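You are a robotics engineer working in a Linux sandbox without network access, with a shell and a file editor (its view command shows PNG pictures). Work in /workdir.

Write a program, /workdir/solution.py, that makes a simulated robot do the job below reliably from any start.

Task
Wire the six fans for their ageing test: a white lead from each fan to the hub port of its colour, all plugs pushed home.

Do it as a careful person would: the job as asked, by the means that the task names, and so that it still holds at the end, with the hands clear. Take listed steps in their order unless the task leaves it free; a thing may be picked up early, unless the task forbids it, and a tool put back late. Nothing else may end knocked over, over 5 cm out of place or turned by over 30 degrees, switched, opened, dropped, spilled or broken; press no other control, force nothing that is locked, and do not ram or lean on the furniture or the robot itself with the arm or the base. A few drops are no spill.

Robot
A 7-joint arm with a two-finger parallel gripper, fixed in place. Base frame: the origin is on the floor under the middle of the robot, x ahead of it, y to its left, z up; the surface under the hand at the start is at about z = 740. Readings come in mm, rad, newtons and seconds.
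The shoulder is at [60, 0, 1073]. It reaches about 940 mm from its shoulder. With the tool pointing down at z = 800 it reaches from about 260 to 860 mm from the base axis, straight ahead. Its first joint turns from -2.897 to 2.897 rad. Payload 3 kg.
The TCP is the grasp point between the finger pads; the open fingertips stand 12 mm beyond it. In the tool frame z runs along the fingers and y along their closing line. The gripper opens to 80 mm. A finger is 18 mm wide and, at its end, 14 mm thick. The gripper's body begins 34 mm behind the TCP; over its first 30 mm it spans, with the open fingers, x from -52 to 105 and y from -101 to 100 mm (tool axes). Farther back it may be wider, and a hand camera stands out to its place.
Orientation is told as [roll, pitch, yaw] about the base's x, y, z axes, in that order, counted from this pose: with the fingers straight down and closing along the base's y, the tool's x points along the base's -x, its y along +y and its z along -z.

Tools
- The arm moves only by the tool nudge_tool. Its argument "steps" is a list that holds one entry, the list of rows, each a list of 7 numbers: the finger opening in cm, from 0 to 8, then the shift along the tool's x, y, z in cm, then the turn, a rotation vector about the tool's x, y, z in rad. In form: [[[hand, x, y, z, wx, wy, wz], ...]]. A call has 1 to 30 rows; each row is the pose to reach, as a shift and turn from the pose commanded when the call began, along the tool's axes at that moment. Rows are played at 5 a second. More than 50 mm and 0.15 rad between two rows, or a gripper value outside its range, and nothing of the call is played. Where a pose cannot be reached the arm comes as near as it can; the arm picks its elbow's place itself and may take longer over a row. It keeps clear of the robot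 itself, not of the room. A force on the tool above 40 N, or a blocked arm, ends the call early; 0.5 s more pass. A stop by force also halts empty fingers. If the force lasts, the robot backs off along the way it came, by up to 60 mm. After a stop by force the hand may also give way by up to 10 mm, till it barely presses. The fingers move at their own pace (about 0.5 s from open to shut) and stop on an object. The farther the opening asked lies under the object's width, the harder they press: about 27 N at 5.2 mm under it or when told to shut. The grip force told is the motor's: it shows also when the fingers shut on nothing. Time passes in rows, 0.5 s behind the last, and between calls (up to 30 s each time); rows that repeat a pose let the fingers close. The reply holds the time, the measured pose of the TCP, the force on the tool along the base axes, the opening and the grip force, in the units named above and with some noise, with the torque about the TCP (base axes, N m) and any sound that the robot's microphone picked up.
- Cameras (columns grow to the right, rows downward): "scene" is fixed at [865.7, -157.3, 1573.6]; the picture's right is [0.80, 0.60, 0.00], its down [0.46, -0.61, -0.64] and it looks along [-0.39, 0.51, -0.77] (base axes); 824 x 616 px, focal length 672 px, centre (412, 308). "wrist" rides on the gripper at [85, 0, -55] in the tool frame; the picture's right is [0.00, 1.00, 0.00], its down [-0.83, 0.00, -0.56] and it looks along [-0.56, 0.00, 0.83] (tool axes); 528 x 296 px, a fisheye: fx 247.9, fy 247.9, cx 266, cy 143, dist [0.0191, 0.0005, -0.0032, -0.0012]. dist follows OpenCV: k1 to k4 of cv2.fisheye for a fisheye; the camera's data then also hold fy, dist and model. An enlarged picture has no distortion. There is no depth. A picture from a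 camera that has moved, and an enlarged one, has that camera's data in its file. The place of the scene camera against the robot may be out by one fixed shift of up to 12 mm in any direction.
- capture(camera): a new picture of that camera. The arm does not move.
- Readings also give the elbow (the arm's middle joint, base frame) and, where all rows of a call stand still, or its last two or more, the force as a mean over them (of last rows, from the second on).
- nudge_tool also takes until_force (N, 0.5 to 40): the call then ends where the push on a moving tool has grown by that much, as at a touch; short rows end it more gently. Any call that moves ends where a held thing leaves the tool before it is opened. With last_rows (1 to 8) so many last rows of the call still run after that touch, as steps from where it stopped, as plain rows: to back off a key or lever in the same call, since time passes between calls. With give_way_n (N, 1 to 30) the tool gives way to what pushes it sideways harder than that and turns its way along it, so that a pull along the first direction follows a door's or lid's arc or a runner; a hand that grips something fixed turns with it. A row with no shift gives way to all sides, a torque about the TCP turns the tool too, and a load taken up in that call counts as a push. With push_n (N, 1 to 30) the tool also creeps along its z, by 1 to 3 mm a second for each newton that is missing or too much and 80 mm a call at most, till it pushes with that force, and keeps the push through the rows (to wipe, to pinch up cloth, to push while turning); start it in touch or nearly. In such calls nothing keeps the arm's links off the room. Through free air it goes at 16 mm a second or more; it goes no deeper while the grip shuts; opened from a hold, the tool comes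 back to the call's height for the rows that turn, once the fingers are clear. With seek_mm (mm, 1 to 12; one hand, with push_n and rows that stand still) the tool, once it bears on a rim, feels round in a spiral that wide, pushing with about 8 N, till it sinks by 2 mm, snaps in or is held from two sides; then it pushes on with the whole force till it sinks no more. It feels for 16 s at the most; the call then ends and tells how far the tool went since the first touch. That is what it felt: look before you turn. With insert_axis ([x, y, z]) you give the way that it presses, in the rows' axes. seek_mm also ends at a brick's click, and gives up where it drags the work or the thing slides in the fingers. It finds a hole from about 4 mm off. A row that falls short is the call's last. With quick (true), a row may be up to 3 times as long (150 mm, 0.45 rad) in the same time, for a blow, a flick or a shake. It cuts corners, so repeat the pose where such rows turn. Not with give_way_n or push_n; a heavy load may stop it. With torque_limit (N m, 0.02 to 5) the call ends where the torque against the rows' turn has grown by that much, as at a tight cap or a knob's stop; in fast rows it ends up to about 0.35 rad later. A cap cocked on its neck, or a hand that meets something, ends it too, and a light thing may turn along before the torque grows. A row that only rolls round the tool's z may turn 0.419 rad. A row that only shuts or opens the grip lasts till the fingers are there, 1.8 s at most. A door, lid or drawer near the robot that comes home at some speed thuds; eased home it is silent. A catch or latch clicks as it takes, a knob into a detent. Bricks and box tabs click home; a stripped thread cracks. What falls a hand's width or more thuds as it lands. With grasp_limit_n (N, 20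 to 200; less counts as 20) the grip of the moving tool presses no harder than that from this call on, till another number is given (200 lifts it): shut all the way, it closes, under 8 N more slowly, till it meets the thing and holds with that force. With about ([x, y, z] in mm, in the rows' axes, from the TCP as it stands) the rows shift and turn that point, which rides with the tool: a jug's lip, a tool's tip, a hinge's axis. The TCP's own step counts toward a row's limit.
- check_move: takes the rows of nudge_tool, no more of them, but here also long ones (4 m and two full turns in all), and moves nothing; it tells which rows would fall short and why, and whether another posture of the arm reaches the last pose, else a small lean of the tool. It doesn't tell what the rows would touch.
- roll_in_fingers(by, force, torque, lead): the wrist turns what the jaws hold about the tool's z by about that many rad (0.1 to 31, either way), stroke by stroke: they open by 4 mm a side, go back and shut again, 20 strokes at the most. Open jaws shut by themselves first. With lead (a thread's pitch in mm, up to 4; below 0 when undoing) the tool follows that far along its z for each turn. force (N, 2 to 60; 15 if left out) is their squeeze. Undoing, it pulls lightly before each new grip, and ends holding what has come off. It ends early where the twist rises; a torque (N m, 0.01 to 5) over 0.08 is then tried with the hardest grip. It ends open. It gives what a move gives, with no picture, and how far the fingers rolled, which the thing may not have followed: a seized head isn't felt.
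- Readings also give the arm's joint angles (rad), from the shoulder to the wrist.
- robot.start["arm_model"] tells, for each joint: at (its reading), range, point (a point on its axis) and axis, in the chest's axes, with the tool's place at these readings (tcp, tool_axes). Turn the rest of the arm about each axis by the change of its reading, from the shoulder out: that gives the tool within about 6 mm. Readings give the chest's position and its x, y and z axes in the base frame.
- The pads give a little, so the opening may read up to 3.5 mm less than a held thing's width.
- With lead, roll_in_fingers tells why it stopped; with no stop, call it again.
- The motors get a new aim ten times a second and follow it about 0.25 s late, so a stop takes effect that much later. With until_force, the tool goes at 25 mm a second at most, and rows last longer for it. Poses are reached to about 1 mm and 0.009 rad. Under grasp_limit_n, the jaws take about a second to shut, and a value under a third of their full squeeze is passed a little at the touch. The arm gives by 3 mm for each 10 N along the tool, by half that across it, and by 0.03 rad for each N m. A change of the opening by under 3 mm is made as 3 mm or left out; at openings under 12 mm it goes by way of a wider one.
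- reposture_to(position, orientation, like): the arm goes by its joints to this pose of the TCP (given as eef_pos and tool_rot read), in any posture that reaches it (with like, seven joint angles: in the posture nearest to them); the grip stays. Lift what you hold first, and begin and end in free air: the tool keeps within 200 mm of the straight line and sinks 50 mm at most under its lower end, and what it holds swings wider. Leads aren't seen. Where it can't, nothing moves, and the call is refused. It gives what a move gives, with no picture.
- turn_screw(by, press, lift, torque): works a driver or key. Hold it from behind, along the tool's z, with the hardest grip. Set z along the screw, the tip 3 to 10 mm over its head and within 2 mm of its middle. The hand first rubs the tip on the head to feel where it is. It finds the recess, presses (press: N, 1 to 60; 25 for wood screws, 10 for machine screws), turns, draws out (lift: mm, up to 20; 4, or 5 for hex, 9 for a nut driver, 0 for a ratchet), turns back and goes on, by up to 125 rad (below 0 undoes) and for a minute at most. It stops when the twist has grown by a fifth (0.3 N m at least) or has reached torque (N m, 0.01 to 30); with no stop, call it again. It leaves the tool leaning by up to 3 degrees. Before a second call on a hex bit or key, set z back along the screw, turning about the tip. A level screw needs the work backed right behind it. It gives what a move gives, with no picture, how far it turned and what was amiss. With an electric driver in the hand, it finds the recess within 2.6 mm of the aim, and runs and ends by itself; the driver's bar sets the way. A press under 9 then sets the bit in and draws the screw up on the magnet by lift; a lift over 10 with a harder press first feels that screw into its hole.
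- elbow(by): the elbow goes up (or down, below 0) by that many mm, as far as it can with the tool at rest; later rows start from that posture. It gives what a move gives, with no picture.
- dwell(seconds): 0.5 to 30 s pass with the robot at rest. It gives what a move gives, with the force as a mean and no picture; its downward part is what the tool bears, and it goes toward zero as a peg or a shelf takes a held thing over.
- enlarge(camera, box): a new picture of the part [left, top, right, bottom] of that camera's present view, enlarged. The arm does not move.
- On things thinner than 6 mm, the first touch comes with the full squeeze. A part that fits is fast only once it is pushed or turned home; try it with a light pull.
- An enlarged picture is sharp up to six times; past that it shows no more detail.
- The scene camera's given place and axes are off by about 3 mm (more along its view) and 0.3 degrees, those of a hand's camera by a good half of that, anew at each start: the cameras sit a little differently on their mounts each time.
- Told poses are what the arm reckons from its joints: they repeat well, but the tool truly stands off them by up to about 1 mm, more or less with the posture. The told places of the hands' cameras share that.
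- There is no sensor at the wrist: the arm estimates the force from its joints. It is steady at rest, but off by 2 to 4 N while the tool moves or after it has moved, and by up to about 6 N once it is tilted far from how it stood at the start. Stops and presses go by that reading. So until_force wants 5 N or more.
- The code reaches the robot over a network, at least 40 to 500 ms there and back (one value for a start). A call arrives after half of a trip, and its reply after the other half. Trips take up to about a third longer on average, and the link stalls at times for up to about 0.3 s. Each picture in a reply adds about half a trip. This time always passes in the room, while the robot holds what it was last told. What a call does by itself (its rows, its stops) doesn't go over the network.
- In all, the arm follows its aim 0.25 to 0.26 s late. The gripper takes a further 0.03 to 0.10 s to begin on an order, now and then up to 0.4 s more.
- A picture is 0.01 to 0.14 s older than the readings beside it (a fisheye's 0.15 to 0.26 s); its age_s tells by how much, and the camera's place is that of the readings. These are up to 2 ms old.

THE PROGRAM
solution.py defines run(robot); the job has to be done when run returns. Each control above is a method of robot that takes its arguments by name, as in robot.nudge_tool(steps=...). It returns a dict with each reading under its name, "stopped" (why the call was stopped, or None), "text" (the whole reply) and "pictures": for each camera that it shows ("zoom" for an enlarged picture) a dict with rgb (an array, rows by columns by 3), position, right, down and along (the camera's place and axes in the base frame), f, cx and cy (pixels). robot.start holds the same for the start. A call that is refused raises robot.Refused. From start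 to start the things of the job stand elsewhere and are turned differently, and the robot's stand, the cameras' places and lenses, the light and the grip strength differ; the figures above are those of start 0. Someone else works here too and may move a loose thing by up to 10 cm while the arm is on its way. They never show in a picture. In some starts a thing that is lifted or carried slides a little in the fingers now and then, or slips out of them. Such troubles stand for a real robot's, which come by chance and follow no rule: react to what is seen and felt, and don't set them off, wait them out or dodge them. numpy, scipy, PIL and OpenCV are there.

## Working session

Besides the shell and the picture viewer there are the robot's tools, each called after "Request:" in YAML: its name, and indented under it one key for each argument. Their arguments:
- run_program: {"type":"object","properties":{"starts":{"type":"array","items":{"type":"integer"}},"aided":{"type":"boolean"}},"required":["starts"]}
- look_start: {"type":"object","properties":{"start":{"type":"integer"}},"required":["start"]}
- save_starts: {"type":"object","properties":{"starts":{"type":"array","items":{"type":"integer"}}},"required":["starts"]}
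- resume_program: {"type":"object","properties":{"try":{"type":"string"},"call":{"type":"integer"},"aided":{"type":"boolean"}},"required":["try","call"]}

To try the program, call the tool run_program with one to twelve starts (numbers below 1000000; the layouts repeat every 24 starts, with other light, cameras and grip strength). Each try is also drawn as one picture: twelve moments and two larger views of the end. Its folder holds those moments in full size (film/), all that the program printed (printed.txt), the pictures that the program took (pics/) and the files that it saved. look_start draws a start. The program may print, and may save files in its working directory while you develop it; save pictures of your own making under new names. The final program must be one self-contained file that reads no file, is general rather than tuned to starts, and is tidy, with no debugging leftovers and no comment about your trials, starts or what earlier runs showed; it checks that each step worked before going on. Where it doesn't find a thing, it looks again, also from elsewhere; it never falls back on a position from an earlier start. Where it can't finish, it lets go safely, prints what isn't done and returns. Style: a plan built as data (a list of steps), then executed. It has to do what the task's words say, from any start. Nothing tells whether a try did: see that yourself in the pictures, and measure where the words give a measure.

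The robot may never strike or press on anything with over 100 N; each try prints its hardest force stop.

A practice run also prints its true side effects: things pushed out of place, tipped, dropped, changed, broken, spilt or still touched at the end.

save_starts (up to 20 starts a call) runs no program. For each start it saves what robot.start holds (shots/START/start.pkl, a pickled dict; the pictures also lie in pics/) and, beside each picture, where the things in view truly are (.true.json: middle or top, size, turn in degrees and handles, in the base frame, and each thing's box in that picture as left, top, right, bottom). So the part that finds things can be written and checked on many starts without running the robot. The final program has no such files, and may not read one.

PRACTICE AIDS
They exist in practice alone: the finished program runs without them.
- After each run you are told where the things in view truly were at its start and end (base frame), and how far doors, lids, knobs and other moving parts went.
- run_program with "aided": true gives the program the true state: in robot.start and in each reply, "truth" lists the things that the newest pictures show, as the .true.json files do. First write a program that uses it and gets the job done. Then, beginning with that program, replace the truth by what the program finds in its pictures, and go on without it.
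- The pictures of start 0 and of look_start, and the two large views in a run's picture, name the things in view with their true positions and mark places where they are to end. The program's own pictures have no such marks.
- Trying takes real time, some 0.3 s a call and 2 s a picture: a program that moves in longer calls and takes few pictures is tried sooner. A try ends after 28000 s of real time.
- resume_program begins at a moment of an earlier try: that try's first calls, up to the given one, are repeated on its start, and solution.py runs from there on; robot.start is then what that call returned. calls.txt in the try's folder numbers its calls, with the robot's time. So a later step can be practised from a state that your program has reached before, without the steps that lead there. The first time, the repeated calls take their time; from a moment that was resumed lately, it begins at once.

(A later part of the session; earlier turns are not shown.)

```bash
cd /workdir && cat src/d_plugs.py src/e_trace.py
```

```text
# ---------------------------------------------------------------- finding the plugs

def rings(*sections):
    """Points on circles round the x axis; a section is (x, radius)."""
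    circle = heading(np.arange(16) * np.pi / 8)
    return np.vstack([np.column_stack([np.full(16, x), radius * circle]) for x, radius in sections])


def rounded_box(half, radius):
    corners = lattice(*[(-1, 1)] * 3)[:, None]
    bulge = lattice(*[(0, 1)] * 3)[1:]
    return (corners * (np.subtract(half, radius) + radius * bulge / norm(bulge)[:, None])).reshape(-1, 3)


BOOT_END = -BODY_HALF - BOOT_LENGTH
TIP_END = BODY_HALF + TIP_LENGTH
BOOT = rings((-BODY_HALF, 3.7), (BOOT_END, 2.45))
CABLE_STUB = rings((BOOT_END, 2.6), (BOOT_END - 8, 3.2))
BODY = {FLAT: rounded_box((BODY_HALF, 8.0, 4.5), 1.0),
        ROUND: rings((-13.2, 5.3), (-12.8, 5.5), (13.2, 5.5), (13.6, 5.3))}
TIP = {FLAT: lattice((BODY_HALF, TIP_END), (-6, 6), (-2.25, 2.25)),
       ROUND: rings((BODY_HALF, 2.75), (TIP_END, 2.75))}

Plug = namedtuple("Plug", "kind pose match socket", defaults=[None])


def outline(view, kind, pose, count=90):
    """Points on the seen outline of a plug's white parts, and their outward normals in the picture."""
    parts = BODY[kind], BOOT, CABLE_STUB
    pixels = [view.project(pose(part)).astype(np.float32) for part in parts]
    hulls = [cv2.convexHull(part, returnPoints=False)[:, 0] for part in pixels]
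    sides = [np.roll(part[hull], -1, 0) - part[hull] for part, hull in zip(pixels, hulls)]
    normals = [side[:, ::-1] * [1, -1] / norm(side)[:, None] for side in sides]
    spacing = norm(sides[0]).sum() / count
    points, outward = [], []
    for k in (0, 1):
        run = np.r_[0, np.cumsum(norm(sides[k]))]
        along = np.interp(np.arange(0, run[-1] - 1e-3, spacing), run, np.arange(len(run)))
        side, share = along.astype(int), along[:, None] % 1
        corners = parts[k][hulls[k]]
        edge = corners[side] * (1 - share) + np.roll(corners, -1, 0)[side] * share
        seen = view.project(pose(edge))
        free = np.ones(len(edge), bool)
        for other in {0, 1, 2} - {k}:
            beyond = seen @ normals[other].T - (pixels[other][hulls[other]] * normals[other]).sum(1)
            free &= beyond.max(1) > 0.5 * spacing
        points.append(edge[free])
        outward.append(normals[k][side][free])
    return np.vstack(points), np.vstack(outward)


def fit_plug(view, white, kind, guess, freedom, searches=(2.5, 1.5, 1.0, 0.7), edge=outline):
    """Move a plug's outline onto the edges of the white; freedom is the guess's spread, as a twist."""
    pose, moved = guess, np.zeros(6)
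    stiffness = np.diag(1 / np.square(freedom))
    for search in searches:
        points, outward = edge(view, kind, pose)
        pixels = view.project(pose(points))
        per_mm = view.f / view.eye.inverse(pose.p)[2]
        offsets = np.linspace(-search, search, 41)
        across = pixels[:, None] + outward[:, None] * offsets[:, None] * per_mm
        gap = outward[:, None] * max(0.2 * per_mm, 1.0)
        fall = sample(white, across - gap) - sample(white, across + gap)
        best = (fall * (1 - 0.4 * (offsets / search) ** 2)).argmax(1)
        inside = np.median(sample(white, pixels - outward * per_mm))
        strength = np.clip(fall[np.arange(len(best)), best] / (0.1 * inside + 1e-6) - 0.5, 0, 1)
        slopes = np.column_stack([((view.project(pose.nudged(0.01 * axis)(points)) - pixels) * outward).sum(1)
                                  for axis in np.eye(6)]) / (0.01 * per_mm)
        twist = np.zeros(6)
        for _ in range(5):
            weight = strength / (1 + ((offsets[best] - slopes @ twist) / (0.25 * search)) ** 2) / 0.4 ** 2
            twist = np.linalg.solve(slopes.T * weight @ slopes + stiffness,
                                    slopes.T * weight @ offsets[best] - stiffness @ moved)
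        pose, moved = pose.nudged(twist), moved + twist
    return Plug(kind, pose, np.mean(strength * (abs(offsets[best] - slopes @ twist) < 0.45)))


def whiteness(rgb, valid, scale):
    """0 on the ground and about 1 on narrow white things, but for the table's long light edge."""
    pale = np.where(valid, rgb.min(2), 255).astype(np.uint8)
    kernel = np.ones((int(36 / scale) | 1,) * 2, np.uint8)
    ground = cv2.morphologyEx(cv2.medianBlur(pale, 5), cv2.MORPH_OPEN, kernel)
    if len(pale) * scale > 250:
        line = np.ones((int(220 / scale) | 1, 1), np.uint8)
        widened = cv2.dilate(pale, np.ones((1, 3), np.uint8))
        ground = np.maximum(ground, cv2.morphologyEx(widened, cv2.MORPH_OPEN, line))
    rise = cv2.subtract(pale, ground) * valid
    peak = cv2.dilate(cv2.medianBlur(rise, 3), np.ones((int(14 / scale) | 1,) * 2, np.uint8))
    peak = cv2.blur(peak.astype(np.float32), (int(8 / scale) | 1,) * 2)
    least = np.maximum(0.6 * ground + 25, 0.6 * np.percentile(peak, 95))
    return np.minimum(rise / np.maximum(peak, least), 1.2)


class TopView(View):
    """Pictures taken from one place, joined into a view straight down on the table."""

    def __init__(self, views, rig, low, high, scale):
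        size = tuple(int(extent / scale) for extent in np.subtract(high, low))
        self.plane = rig @ Pose([low[0], high[1], CABLE_RADIUS], np.diag([1.0, -1.0, -1.0]))
        self.eye, self.scale = Pose(views[0].eye.p, self.plane.R), scale
        foot = self.plane.inverse(self.eye.p) / scale
        self.f, self.centre = -foot[2], foot[:2]
        white, total = np.zeros((2, *size[::-1]), np.float32)
        open_table = np.ones(size[::-1], np.uint8)
        for foot, front, half_width in ((4, 0, HUB_HALF_WIDTH), (12, 12, RIG_HALF_WIDTH)):
            block = np.vstack([lattice((foot, 400), (-half_width, half_width), (0,)),
                               lattice((front, 400), (17 - half_width, half_width - 17), (58,))])
            cv2.fillConvexPoly(open_table, cv2.convexHull(self.project(rig(block)).astype(np.int32)), 0)
        for view in views:
            rgb, covered = view.flatten(self.plane, scale, size)
            if not covered.any():
                continue
            left, top, width, height = cv2.boundingRect(covered.astype(np.uint8))
            part = np.s_[top:top + height, left:left + width]
            margin = cv2.distanceTransform(np.pad(covered[part].astype(np.uint8), 1), cv2.DIST_L1, 3)[1:-1, 1:-1]
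            white[part] += margin * whiteness(rgb[part], covered[part] & (open_table[part] > 0), scale)
            total[part] += margin
        self.white = white / np.maximum(total, 1e-3)

    def on_table(self, pixels, height=CABLE_RADIUS):
        flat = self.plane(np.pad(np.atleast_2d(pixels) * self.scale, ((0, 0), (0, 1))))
        drop = self.eye.p[2] - self.plane.p[2]
        return self.eye.p + (flat - self.eye.p) * (1 - (height - CABLE_RADIUS) / drop)


def find_plugs(top, wanted):
    """The plugs that lie on the table at places for which wanted holds: for each, {kind: best fit as that kind}."""
    thick = cv2.distanceTransform((top.white > 0.4).astype(np.uint8), cv2.DIST_L2, 5) * top.scale
    peaks = (thick > 4.0) & (thick >= ndimage.maximum_filter(thick, int(7 / top.scale)))
    soft = cv2.GaussianBlur(np.minimum(top.white, 0.8) / 0.8, (0, 0), 0.5 / top.scale)
    swollen = ndimage.maximum_filter(top.white, int(6 / top.scale))
    shifts = lattice(*[np.arange(-12, 12.1, 1.0)] * 2) / top.scale
    seeds, found = [], []
    for row, column in sorted(np.argwhere(peaks), key=lambda peak: -thick[tuple(peak)]):
        seed = np.array([column, row], float)
        if any(norm(seed - other) * top.scale < 10 for other in seeds) or not wanted(top.on_table(seed)[0]):
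            continue
        seeds.append(seed)
        near = shifts[sample(thick, seed + shifts) > 3.6]
        yaws = np.radians(np.arange(0, 360, 6))
        backward = -np.pad(heading(yaws), ((0, 0), (0, 1)))[:, None] * np.arange(4, 30, 2)[:, None]
        yaws = yaws[sample(swollen, top.project(top.on_table(seed) + backward)).min(1) > 0.4]
        for kind, roll, height in ((FLAT, 0.0, 4.5), (ROUND, 0.0, 5.5), (FLAT, np.pi / 2, 8.0)):
            best = 0.3, None
            for yaw in yaws:
                pose = Pose(top.on_table(seed, height)[0], turn(yaw, 0, roll))
                points, outward = outline(top, kind, pose, 40)
                pixels = top.project(pose(points)) + near[:, None]
                step = outward * 1.1 / top.scale
                score = (sample(soft, pixels - step) - sample(soft, pixels + step)).mean(1)
                if score.max() > best[0]:
                    best = score.max(), Pose(top.on_table(seed + near[score.argmax()], height)[0], pose.R)
            if best[1]:
                freedom = (2, 0.5, 2, 0.2, 0.1, 0.03) if roll else (2, 2, 0.5, 0.03, 0.03, 0.1)
                plug = fit_plug(top, top.white, kind, best[1], freedom)
                found.append(plug._replace(match=plug.match - 0.1 * bool(roll)))
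                if plug.match > 0.85:
                    seeds.append(top.project(plug.pose.p))
    plugs = []
    for fit in sorted(found, key=lambda fit: -fit.match):
        same = [fits for best, fits in plugs if norm(fit.pose.p - best.pose.p) < 10]
        if same:
            same[0].setdefault(fit.kind, fit)
        elif fit.match > 0.5:
            plugs.append((fit, {fit.kind: fit}))
    return [fits for _, fits in plugs]


def sort_out(plugs, kinds):
    """The best fits that make up no more than these kinds; a flat plug on its edge looks much like a round one."""
    gains = np.zeros((len(plugs), len(kinds)))
    for (row, fits), (column, kind) in itertools.product(enumerate(plugs), enumerate(kinds)):
        gains[row, column] = max(fits[kind].match - 0.5, 0) if kind in fits else 0
    return [plugs[row][kinds[column]] for row, column in zip(*linear_sum_assignment(-gains)) if gains[row, column]]


def end_outline(view, kind, pose):
    """The outline of a held plug without its flanks, which lie in the shade of the pads."""
    points, outward = outline(view, kind, pose, 120)
    ends = abs(outward[:, 1]) > 0.5
    return points[ends], outward[ends]


def refind_plug(view, kind, guess, twists, freedom, edge=outline):
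    """A plug that is off the table, searched for at these twists from the guess."""
    white = cv2.GaussianBlur(view.rgb.min(2) / np.sqrt(view.rgb.max(2).astype(np.float32) + 1), (0, 0), 1.0)
    step = 0.6 * view.f / view.eye.inverse(guess.p)[2]

    def contrast(pose):
        points, outward = edge(view, kind, pose)
        pixels = view.project(pose(points))
        return np.clip(sample(white, pixels - step * outward) - sample(white, pixels + step * outward), -1, 1.5).mean()

    best = max((guess.nudged(twist) for twist in twists), key=contrast)
    plug = fit_plug(view, white ** 2, kind, best, freedom, (1.5, 1.0, 0.7, 0.7), edge)
    return plug if contrast(plug.pose) > 0.6 else plug._replace(match=0.0)

# ---------------------------------------------------------------- following the cables

def cable_end(top, plug):
    """Where a plug's cable starts in the picture (in mm) and its heading there."""
    start, onward = top.project(plug.pose([[BOOT_END, 0, 0], [BOOT_END - 5, 0, 0]])) * top.scale
    return start, np.arctan2(*(onward - start)[::-1])


def unlike_cable(top, places, angles):
    """How little the picture looks like a cable that runs through these places at these angles."""
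    across = heading(angles + np.pi / 2)
    pixels = places / top.scale
    slant = ((pixels - top.centre) * across).sum(-1) / top.f
    radius = across * (np.hypot(1, slant) * CABLE_RADIUS / top.scale)[..., None]
    left_out, left, middle, right, right_out = (sample(top.white, pixels + k * radius)
                                                for k in (-1.5, -0.5, 0, 0.5, 1.5))
    core = np.minimum(middle, np.minimum(left, right))
    edges = np.clip(np.array([core - left_out, core - right_out]) / (0.75 * np.maximum(middle, 0.3)), 0, 1)
    return 1.5 * np.clip(1 - core / 0.5, 0, 1) + 1.0 * (1 - edges.max(0)) + 0.15 * (1 - edges.min(0))


def follow_cable(top, plug, others):
    """The likeliest course of the cable from a plug to each of the others: {index: (cost, path)}.

    Under the index None is its course as far as it can be seen, whatever it ends in.
    """
    bends = np.array([0, 0.04, 0.09, 0.15, 0.22, 0.32, 0.45])
    bends = np.r_[bends, -bends[1:]]
    place, angle = cable_end(top, plug)
    places, angles, bend, cost = place[None], np.array([angle]), np.zeros(1), np.zeros(1)
    goals = [cable_end(top, other) for other in others]
    history, arrivals = [(places, None)], {None: (0.0, 0, 0)}
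    for step in range(1, int(1.2 * CABLE_LENGTH / STRIDE)):
        parent, new_bend = np.repeat(np.arange(len(cost)), len(bends)), np.tile(bends, len(cost))
        places = places[parent] + STRIDE * heading(angles[parent] + new_bend / 2)
        angles = angles[parent] + new_bend
        cost = (cost[parent] + unlike_cable(top, places, angles)
                + 3 * new_bend ** 2 + 8 * (new_bend - bend[parent]) ** 2)
        keep = np.argsort(cost)
        keep = keep[cost[keep] < cost.min() + 22]
        state = np.column_stack([places, wrap(angles) * 12])
        for cell, most in ((0.7, 1), (8.0, 10)):
            cells = np.floor(state[keep] / cell) @ [1e8, 1e4, 1]
            order = np.argsort(cells, kind="stable")
            rank = np.arange(len(keep)) - np.searchsorted(cells[order], cells[order])
            keep = keep[np.sort(order[rank < most])]
        keep = keep[np.argsort(cost[keep] + 12 * (sample(top.white, places[keep] / top.scale) < 0.3))[:400]]
        places, angles, bend, cost = places[keep], angles[keep], new_bend[keep], cost[keep]
        history.append((places, parent[keep]))
        if step * STRIDE <= CABLE_LENGTH:
            arrivals[None] = min(arrivals[None], (cost.min() - 0.6 * step, step, cost.argmin()))
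        wrong_length = 3 * np.log1p(((step * STRIDE - CABLE_LENGTH) / 15) ** 2)
        for index, (goal, goal_angle) in enumerate(goals):
            apart = norm(places - goal)
            total = cost + wrong_length + 0.15 * apart ** 2 + 6 * wrap(angles + np.pi - goal_angle) ** 2
            best = total.argmin()
            if apart[best] < 8 and total[best] < arrivals.get(index, (np.inf,))[0]:
                arrivals[index] = total[best], step, best
    courses = {}
    for index, (total, step, best) in arrivals.items():
        path = []
        for places, parents in history[step::-1]:
            path.append(places[best])
            best = None if parents is None else parents[best]
        courses[index] = total, top.on_table(np.array(path[::-1]) / top.scale)
    return courses


def resampled(path, count):
    run = np.r_[0, np.cumsum(norm(np.diff(path, axis=0)))]
    return np.column_stack([np.interp(np.linspace(0, run[-1], count), run, values) for values in path.T])


def underpasses(top, path, other):
    """Where a cable passes beneath another, and how surely: its middle line is shaded there, the other's is not."""
    places = resampled(path, 900)
    lines = [top.project(line) for line in (places, resampled(other, 900))]
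    gaps, found = cdist(*lines) * top.scale, []
    for spans in ndimage.find_objects(ndimage.label(gaps < 5)[0]):
        if gaps[spans].min() < 2.5:
            shades = [sample(top.white, line[span]) + 0.01 for line, span in zip(lines, spans)]
            own, others = (shade.min() / np.percentile(shade, 75) for shade in shades)
            found.append((places[spans[0]].mean(0), np.clip(0.5 + (others - own) / 0.16, 0, 1)))
    return found
```

```bash
cd /workdir && cat src/f_bench.py src/g_grip.py
```

```text
# ---------------------------------------------------------------- keeping track of the leads

ORDERS = np.array(list(itertools.permutations(range(LEADS))))


def totals(costs):
    """The summed cost of each way in ORDERS to pair the rows with the columns."""
    return costs[np.arange(LEADS), ORDERS].sum(1)


def ranks(orders):
    """Where these orders stand in ORDERS."""
    digits = LEADS ** np.arange(LEADS)[::-1]
    return np.searchsorted(ORDERS @ digits, orders @ digits)


class Lead:
    """Two plugs, the cable's course from each of them, and how sure it is that they belong together."""

    def __init__(self, top, plugs, courses, certainty):
        self.plugs, self.courses, self.certainty = plugs, {}, certainty
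        self.loose = not any(plug.socket for plug in plugs.values())
        traced = np.array_equal(courses[FLAT], courses[ROUND][::-1])
        for kind, course in courses.items():
            rise = np.interp(STRIDE * np.arange(len(course)), (0, 40, 150), (40, 34, 0))[:, None]
            rise = rise * bool(plugs[kind].socket) + rise[::-1] * bool(traced and plugs[OTHER_END[kind]].socket)
            self.courses[kind] = top.on_table(top.project(course), CABLE_RADIUS + rise)
        flat, round_ = (plugs[kind].pose(lattice(np.arange(17, -20, -STRIDE), (0,), (0,))) for kind in (FLAT, ROUND))
        rest = self.courses[ROUND][:0 if traced else None]
        self.path = np.vstack([flat, self.courses[FLAT], rest[::-1], round_[::-1]])

    def beyond(self, kind, length):
        """The lead's path from this far behind the tip of one plug on."""
        return self.path[::1 if kind == FLAT else -1][int(length / STRIDE):]


def displacement(plug, other):
    ends = [[TIP_END, 0, 0], [BOOT_END, 0, 0]]
    return norm(plug.pose(ends) - other.pose(ends)).mean()


class Bench:
    """Where the plugs are and which two belong to one lead, from all the looks so far."""

    def __init__(self, arm, rig):
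        self.arm, self.rig = arm, rig
        self.plugs = {FLAT: [], ROUND: []}
        self.doubt = np.zeros(len(ORDERS))
        self.leads, self.home, self.top = [], set(), None
        self.viewpoints = itertools.cycle([(-220, 0, 500), (-240, 70, 490), (-230, -70, 490)])

    @property
    def seated(self):
        return {plug.socket: plug for plugs in self.plugs.values() for plug in plugs if plug.socket}

    def replace(self, old, new):
        """Note the new state of a plug, which may have been hidden so far."""
        plugs = self.plugs[old.kind]
        index = next((index for index, plug in enumerate(plugs) if plug is old), len(plugs))
        plugs[index:index + 1] = [new]
        return new

    def loose_plugs(self, top):
        seated = [top.project(plug.pose([-5, 0, 0])) for plug in self.seated.values()]

        def on_open_table(place):
            x, y, _ = self.rig.pose.inverse(place)
            return (x > -TABLE_DEPTH and abs(y) < SURVEY_HALF_WIDTH - 40
                    and all(norm(top.project(place) - pixel) * top.scale > 15 for pixel in seated))

        return find_plugs(top, on_open_table)

    def survey(self):
        """Look over the whole table, find the plugs and follow their cables."""
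        rig = self.rig.pose
        self.arm.travel(camera_pose(rig(next(self.viewpoints)), rig.yaw, 0.3))
        self.arm.unwind()
        views = [self.arm.look(rig(lattice((x - 120, x + 120), (y - 150, y + 150), (0,))))
                 for x in (-310, -75) for y in (-435, -145, 145, 435)]
        self.top = TopView(views, rig, (-440, -SURVEY_HALF_WIDTH), (90, SURVEY_HALF_WIDTH), 0.5)
        missing = [kind for circuit in self.rig.circuits for kind in circuit if circuit[kind] not in self.seated]
        seen = list(self.seated.values()) + sort_out(self.loose_plugs(self.top), missing)
        plugs = {kind: [plug for plug in seen if plug.kind == kind] for kind in (FLAT, ROUND)}
        costs, paths = np.full((LEADS, LEADS), UNTRACED), {}
        for row, plug in enumerate(plugs[FLAT]):
            for column, (cost, path) in follow_cable(self.top, plug, plugs[ROUND]).items():
                if column is not None and cost < UNTRACED:
                    costs[row, column], paths[row, column] = cost, path
        self.plugs, self.doubt = plugs, totals(costs) + self.earlier_doubt(plugs)
        self.leads = list(self.paired(paths))

    def earlier_doubt(self, plugs):
        """What spoke against each pairing of these plugs before, given that plugs seldom move far."""
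        identities = []
        for kind in (FLAT, ROUND):
            costs = np.full((LEADS, LEADS), 45.0)
            costs[len(plugs[kind]):, len(self.plugs[kind]):] = 0
            for (row, plug), (column, old) in itertools.product(enumerate(plugs[kind]), enumerate(self.plugs[kind])):
                costs[row, column] = 15 * np.log1p(displacement(plug, old) / 2) + 500 * (plug.socket is not old.socket)
            total = totals(costs)
            identities.append([(total[index], ORDERS[index]) for index in np.argsort(total)[:16]])
        doubt = np.min([flat_cost + round_cost + self.doubt[ranks(rounds[ORDERS][:, np.argsort(flats)])]
                        for (flat_cost, flats), (round_cost, rounds) in itertools.product(*identities)], 0)
        return np.minimum(doubt - doubt.min(), 15 * SURE)

    def paired(self, paths):
        """The leads; a plug that is hidden is put where its cable is last seen."""
        for pair in enumerate(ORDERS[self.doubt.argmin()]):
            plugs = {kind: self.plugs[kind][index] for kind, index in zip((FLAT, ROUND), pair)
                     if index < len(self.plugs[kind])}
            if pair in paths:
                courses = {FLAT: paths[pair], ROUND: paths[pair][::-1]}
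            else:
                courses = {kind: follow_cable(self.top, plug, [])[None][1] for kind, plug in plugs.items()}
            if len(plugs) == 1:
                (kind, path), = courses.items()
                if len(path) > 20:
                    end = Pose(path[-1], turn(direction(path[-1] - path[-4]))) @ Pose([-BOOT_END, 0, 0])
                    plugs[OTHER_END[kind]], courses[OTHER_END[kind]] = Plug(OTHER_END[kind], end, 0.0), path[::-1]
            if len(plugs) == 2:
                otherwise = self.doubt[ORDERS[:, pair[0]] != pair[1]]
                yield Lead(self.top, plugs, courses, otherwise.min() - self.doubt.min())

    def strands(self, lead, kind, length):
        """The paths of all leads, but for this much of one lead's end."""
        return [other.beyond(kind, length * (other is lead)) for other in self.leads]

    def check_seat(self, socket):
        """See whether the socket's plug is straight and as deep in as it was pushed, only stuck in, or gone."""
        plug, seat = self.seated[socket], socket.pose @ Pose([-BODY_HALF, 0, 0])
        self.arm.travel(camera_pose(socket.pose([-90, 0, 125]), seat.yaw, CAMERA_LEAN + 0.2))
        view = self.arm.look(seat(lattice((-32, 18), (-20, 20), (-6, 6))))
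        seen = refind_plug(view, socket.kind, seat, lattice(range(-9, 4), range(-2, 3), *[(0,)] * 4),
                           (3, 1, 0.3, 0.02, 0.03, 0.1))
        least = seat.inverse(plug.pose.p)[0] - 0.7 if socket in self.home else -2.5
        if seen.match > 0.6 and seat.inverse(seen.pose.p)[0] > least and abs((seat.inverse @ seen.pose).yaw) < 0.07:
            if socket not in self.home:
                self.replace(plug, seen._replace(socket=socket))
            self.home.add(socket)
        else:
            self.home.discard(socket)
            self.replace(plug, seen._replace(socket=socket if seen.match > 0.6 else None))
        return socket in self.home

    def inspect(self):
        """Look at every plug that has been put in; tells whether all are still home."""
        sockets = sorted(self.seated, key=lambda socket: self.rig.pose.inverse(socket.pose.p)[1])
        return all([self.check_seat(socket) for socket in sockets])

    def recognise(self, top, plug):
        """The plug as this top view shows it, or None."""
        others = [other for plugs in self.plugs.values() for other in plugs if other is not plug]
        for seen in (fits[plug.kind] for fits in self.loose_plugs(top) if plug.kind in fits):
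            nearest = min([30.0] + [displacement(seen, other) for other in others])
            if seen.match > 0.5 and displacement(seen, plug) < nearest:
                return seen
        return None

    def look_down_on(self, place):
        rig = self.rig.pose
        self.arm.travel(camera_pose(place + rig.R @ [-15, 0, 180], rig.yaw, CAMERA_LEAN - 0.05))
        view = self.arm.look(place + lattice((-55, 55), (-55, 55), (0,)) @ rig.R.T)
        middle = rig.inverse(place)[:2]
        return TopView([view], rig, middle - 55, middle + 55, 0.25)

    def obstacles(self):
        """Blocks that stand for the rig and the plugs in it: low and high corners in the rig's frame."""
        blocks = [(0, 90, 0, HUB_HALF_WIDTH, HUB_HEIGHT), (14, 200, 0, RIG_HALF_WIDTH, 5),
                  (60, 200, 0, RIG_HALF_WIDTH, 75)]
        for circuit in self.rig.circuits:
            y = self.rig.pose.inverse(circuit[ROUND].pose.p)[1]
            blocks += [(0, 100, y, 20, 56), (20, 100, y, 32, 66)]
        for socket in self.seated:
            y = self.rig.pose.inverse(socket.pose.p)[1]
            blocks += [(-2 * BODY_HALF, 0, y, 8, SOCKET_HEIGHT + 5),
                       (BOOT_END - BODY_HALF, 0, y, 4, SOCKET_HEIGHT + 2)]
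        return (np.array([(front, y - half, 0) for front, _, y, half, _ in blocks]),
                np.array([(back, y + half, height) for _, back, y, half, height in blocks]))


# ---------------------------------------------------------------- choosing a grip

Grip = namedtuple("Grip", "tool opening held")
Shift = namedtuple("Shift", "cost behind grip lift end result")

HAND = np.vstack([lattice((-19, 0, 19), np.arange(-100, 101, 10), (-34,)),
                  lattice((-23, 23), np.arange(-100, 101, 20), (-60,)),
                  lattice((-52, -41, -30), (-16, 0, 16), (-44,)),
                  lattice((75, 92, 110), (-15, 0, 15), (-49,))])


def clearance(bench, tool, opening):
    """The gap between the gripper and the nearest part of the rig."""
    finger = np.vstack([lattice((-FINGER_HALF, FINGER_HALF), (0, FINGER_THICK), (FINGER_TIP, -6)),
                        lattice((-10.5, 10.5), (0, 13, 27), (-23,))]) + [0, opening / 2, 0]
    points = (bench.rig.pose.inverse @ tool)(np.vstack([HAND, finger, finger * [1, -1, 1]]))[:, None]
    low, high = bench.obstacles()
    return norm(points - np.clip(points, low, high)).min()


def clutter_round(top, parts, thickness=1.5):
    """Points on the white things that the top view shows beside these convex parts, if they are that thick."""
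    own = np.zeros(top.white.shape, np.uint8)
    for part in parts:
        cv2.fillConvexPoly(own, cv2.convexHull(top.project(part).round().astype(np.int32)), 1)
    beside = cv2.distanceTransform(1 - own, cv2.DIST_L2, 3) * top.scale > 1.0
    disc = cv2.getStructuringElement(cv2.MORPH_ELLIPSE, (int(thickness / top.scale) | 1,) * 2)
    clutter = cv2.morphologyEx(((top.white > 0.5) & beside).astype(np.uint8), cv2.MORPH_OPEN, disc)
    return top.on_table(3 * np.argwhere(clutter[::3, ::3])[:, ::-1])


def fingers_free(points, spot, opening, margin=1.0):
    """Whether the open fingers can come down and shut at this pose with none of the points in their way."""
    x, y, _ = abs(spot.inverse(points)).T
    return not np.any((x < FINGER_HALF + margin) & (y < opening / 2 + FINGER_THICK + margin))


def raised_strands(bench, lead, kind):
    """Points of the other cables where they come out of a socket or climb over this plug."""
    plug, raised = lead.plugs[kind], []
    for path in bench.strands(lead, kind, 80):
        x, y, _ = abs(plug.pose.inverse(path)).T
        over = ndimage.binary_dilation((x < BODY_HALF) & (y < PLUG_WIDTH[kind] / 2 - 1), iterations=7)
        raised.append(path[over | (path[:, 2] > bench.rig.pose.p[2] + 8)])
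    return np.vstack(raised)


def tool_over(spot, tilt, floor):
    """The tool that leans back by tilt, with its axis through the spot and its fingertips down to floor."""
    axes = turn(spot.yaw, -tilt) @ TOOL_DOWN
    height = floor + FINGER_TIP * np.cos(tilt) + FINGER_HALF * abs(np.sin(tilt))
    return Pose(spot.p + axes[:, 2] * (height - spot.p[2]) / axes[2, 2], axes)


def seat_for(socket, held):
    """The pose that a plug held like this has when it is home, rolled if the arm needs it; or None."""
    for roll in (0, 0.08, -0.08, 0.16, -0.16, 0.24, -0.24, 0.3, -0.3) if socket.kind == ROUND else (0,):
        seat = socket.pose @ Pose([-BODY_HALF, 0, 0], turn(roll=roll))
        if stretch(seat @ held.inverse) < ARM_REACH - 6:
            return seat
    return None


def on_edge(plug):
    return plug.kind == FLAT and plug.pose.R[2, 2] < 0.7


def plug_parts(plug):
    return [plug.pose(part) for part in (BODY[plug.kind], TIP[plug.kind], BOOT, CABLE_STUB)]


def plug_grips(bench, top, lead, kind):
    """The grips that have room on a lying plug and will do for pushing it home, best first."""
    plug, raised = lead.plugs[kind], raised_strands(bench, lead, kind)
    x, y, _ = plug.pose.inverse(np.vstack(bench.strands(lead, kind, 80))).T
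    if on_edge(plug) or np.any((x > 0) & (x < TIP_END - 2) & (abs(y) < 3)):
        return
    clutter = clutter_round(top, plug_parts(plug))
    options = lattice((0.1, 0.2, 0.3, 0.38), (0, 0.17, -0.17, 0.34, -0.34), (0, 3, -3), (6, 3), (0, 3, -3))
    costs = abs(options - [0, 0, 0, 6, 0]) @ [10, 14, 0.4, 0.3, 0.5]
    for tilt, skew, along, play, aside in options[np.argsort(costs)]:
        opening = PLUG_WIDTH[kind] + 2 * (play + FINGER_HALF * abs(skew))
        spot = Pose(plug.pose([along - 3, 0, 0]), turn(plug.pose.yaw + skew)) @ Pose([0, aside, 0])
        if play - abs(aside) >= 3 and fingers_free(clutter, spot, opening) and fingers_free(raised, spot, opening):
            tool = tool_over(spot, tilt, bench.rig.pose.p[2] + 0.8)
            if within_reach(tool) and clearance(bench, tool, opening) > 3:
                yield Grip(tool, opening, tool.inverse @ spot @ Pose([3 - along, 0, 0]))


def any_grip(bench, spot, opening, height, tilts=(0.0, 0.2, -0.2, 0.38, -0.38)):
    """A grip at the spot, either way round, with the fingertips at this height over the table; or None."""
    tools = (tool_over(spot @ Pose(R=turn(facing)), tilt, bench.rig.pose.p[2] + height)
             for tilt in tilts for facing in (0, np.pi))
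    return next((Grip(tool, opening, tool.inverse @ spot) for tool in tools
                 if within_reach(tool) and clearance(bench, tool, opening) > 4), None)


def straddle(width, skew):
    """The opening that goes over a thing of this width that lies askew between the fingers."""
    return width / np.cos(skew) + 2 * FINGER_HALF * abs(np.tan(skew)) + 6


def plug_holds(bench, top, lead, kind):
    """(cost, grip) for drawing a plug away; the fingertips stay above cables that lie beside it."""
    plug, raised = lead.plugs[kind], raised_strands(bench, lead, kind)
    cables, plugs = (clutter_round(top, plug_parts(plug), thickness) for thickness in (1.5, 9.5))
    near_sockets = raised[raised[:, 2] > bench.rig.pose.p[2] + 22]
    for along, skew in lattice((0, -5, 5, -10, 10), (0, 0.3, -0.3, 0.6, -0.6, 0.85, -0.85)):
        spot = Pose(plug.pose([along, 0, 0]), turn(plug.pose.yaw + skew))
        opening = straddle(PLUG_WIDTH[kind], skew)
        if fingers_free(plugs, spot, opening) and fingers_free(near_sockets, spot, opening, 3):
            shallow, brushing = not fingers_free(cables, spot, opening), not fingers_free(raised, spot, opening, 3)
            grip = any_grip(bench, spot, opening, 3.6, (0.0, 0.1)) if shallow else any_grip(bench, spot, opening, 0.5)
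            if grip:
                yield abs(along) / 10 + 4 * skew ** 2 + 2 * shallow + 8 * brushing, grip


def cable_holds(bench, lead, kind):
    """(cost, grip, how far behind the plug's middle) for drawing a plug away by its cable."""
    course = lead.courses[kind]
    white = clutter_round(bench.top, [])
    others = np.vstack(bench.strands(lead, kind, 2 * CABLE_LENGTH) + plug_parts(lead.plugs[OTHER_END[kind]])
                       + [white[cdist(white, course).min(1) > 7]])
    for index in range(3, len(course) - 15, 3):
        cable = Pose(course[index], turn(direction(course[index - 2] - course[index + 2])))
        around = np.vstack([others, course[:max(index - 9, 0)], course[index + 9:]])
        x, _, z = bench.rig.pose.inverse(cable.p)
        for skew in (0, 0.4, -0.4, 0.8, -0.8) if x > 10 - TABLE_DEPTH and z < 10 else ():
            spot, opening = cable @ Pose(R=turn(skew)), straddle(4 * CABLE_RADIUS, skew)
            grip = fingers_free(around, spot, opening, 4) and any_grip(bench, spot, opening, 0.0)
            if grip:
                yield 1.5 + index / 8 + 2 * abs(skew), grip._replace(held=grip.tool.inverse @ cable), STRIDE * index - BOOT_END
                break


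def centred_on_cable(top, grip):
    """The grip, moved sideways onto the cable that the top view shows there; None if there is none."""
    spot = grip.tool @ grip.held
    offsets = np.arange(-8, 8.1, 0.5)
    places = top.project(spot(lattice((-5, 0, 5), offsets, (0,)))).reshape(3, -1, 2) * top.scale
    angles = np.full(places.shape[:2], direction(places[2, 0] - places[0, 0]))
    costs = unlike_cable(top, places, angles).mean(0) + 0.03 * abs(offsets)
    if costs.min() > 1.0:
        return None
    return grip._replace(tool=grip.tool.shifted(offsets[costs.argmin()] * spot.R[:, 1]))


def out_of_bounds(rig, place, margin=0):
    x, y, _ = rig.inverse(place)
    return max(margin - x - TABLE_DEPTH, 0) + max(margin + abs(y) - (SURVEY_HALF_WIDTH - 60), 0)


def awkwardness(rig, strands, pose):
    """How badly a plug would lie at this pose among these strands for being taken up again."""
    askew = wrap(pose.yaw - rig.yaw)
    room = cdist(pose([[-3, -18, 0], [-3, 18, 0], [12, 0, 0]])[:, :2], strands[:, :2]).min(0)
    crowding = np.interp(room, (0, 12, 22, 45), (13, 10, 3, 0)) * np.interp(strands[:, 2] - rig.p[2], (2, 4, 20), (1, 1.4, 2))
    outside = max(rig.inverse(pose.p)[0] + 60 + 60 * abs(np.sin(askew)), 0) + out_of_bounds(rig, pose.p, 90)
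    tool = Pose(pose.p, turn(pose.yaw, -0.2) @ TOOL_DOWN)
    return crowding.max(initial=0) + outside / 6 + 15 * (not within_reach(tool)) + 0.5 * askew ** 2


def closing_in(points, start, end, wide):
    """From 0 for a straight way that stays wide of the points or leads off them to 1 for one that crosses them."""
    gaps = cdist(np.linspace(start, end, 25)[:, :2], points[:, :2]).min(1, initial=wide)
    return 1 - gaps.min() / (gaps[0] + 1e-6)


def shifts(bench, top, lead, kind, coming):
    """For each hold the best way to move it so that the plug lies clear, also of the cables that are coming.

    A plug that is held near by goes with the hand; one that is held far off trails after it.
    """
    rig, plug, other_end = bench.rig.pose, lead.plugs[kind].pose, lead.plugs[OTHER_END[kind]]
    strands = np.vstack(bench.strands(lead, kind, 200) + coming)
    tall = np.vstack([raised_strands(bench, lead, kind)]
                     + [other.pose.p for each in bench.leads for other in each.plugs.values() if other.pose is not plug])
    wired = np.vstack([other.path[:0 if other.loose or other is lead else None] for other in bench.leads])
    on_plug = sorted(plug_holds(bench, top, lead, kind), key=lambda hold: hold[0])[:1] if top else []
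    for cost, grip, behind in [(*hold, 0) for hold in on_plug] + list(cable_holds(bench, lead, kind)):
        spot, stiff, options = grip.tool @ grip.held, np.exp(-(behind / 130) ** 2), []
        slack = max(norm(spot.p - other_end.pose.p), 0.75 * (CABLE_LENGTH - behind))
        for swerve, length, twist in lattice(np.radians(range(-150, 181, 30)), (30, 45, 60, 80, 110, 150, 200),
                                             (0, 0.7, -0.7) if behind < 60 else (0,)):
            end = spot @ Pose(turn(swerve) @ [-length, 0, 0], turn(twist))
            carried, pull = end @ spot.inverse @ plug, (end.p - plug.p) * [1, 1, 0]
            trailed = Pose(plug.p + pull * max(1 - behind / (norm(pull) + 1e-6), 0), turn(direction(-pull)))
            result = Pose(stiff * carried.p + (1 - stiff) * trailed.p, (carried if stiff > 0.5 else trailed).R)
            outcome = sum(share * awkwardness(rig, strands, pose) for share, pose in
                          ((0.5, result), (stiff / 2, carried), ((1 - stiff) / 2, trailed)))
            idle = np.interp(norm(result.p - plug.p), (0, 30), (25, 0))
            idle += on_edge(lead.plugs[kind]) * max(slack - norm(end.p - other_end.pose.p), 0) / 10
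            brushing = np.interp(cdist(np.linspace(spot.p, end.p, 7)[1:, :2], tall[:, :2]).min(), (8, 32), (8, 0))
            crossing = closing_in(wired, spot.p, end.p, 30)
            strain = (max(norm(end.p - other_end.pose.p) - slack, 0) / (2 if other_end.socket else 20)
                      + min(behind / 8, 20) * max(-np.cos(swerve), 0))
            total = (cost + outcome + idle + brushing + 16 * crossing + strain + length / 25 + abs(twist)
                     + out_of_bounds(rig, end.p, 20) / 3)
            options.append(Shift(total, behind, grip, (12 if crossing < 0.3 else 52) * UP, end, result))
        for shift in sorted(options, key=lambda shift: shift.cost):
            tool = shift.end @ grip.held.inverse
            if within_reach(tool) and clearance(bench, tool, grip.opening) > 6:
                yield shift
                break
```

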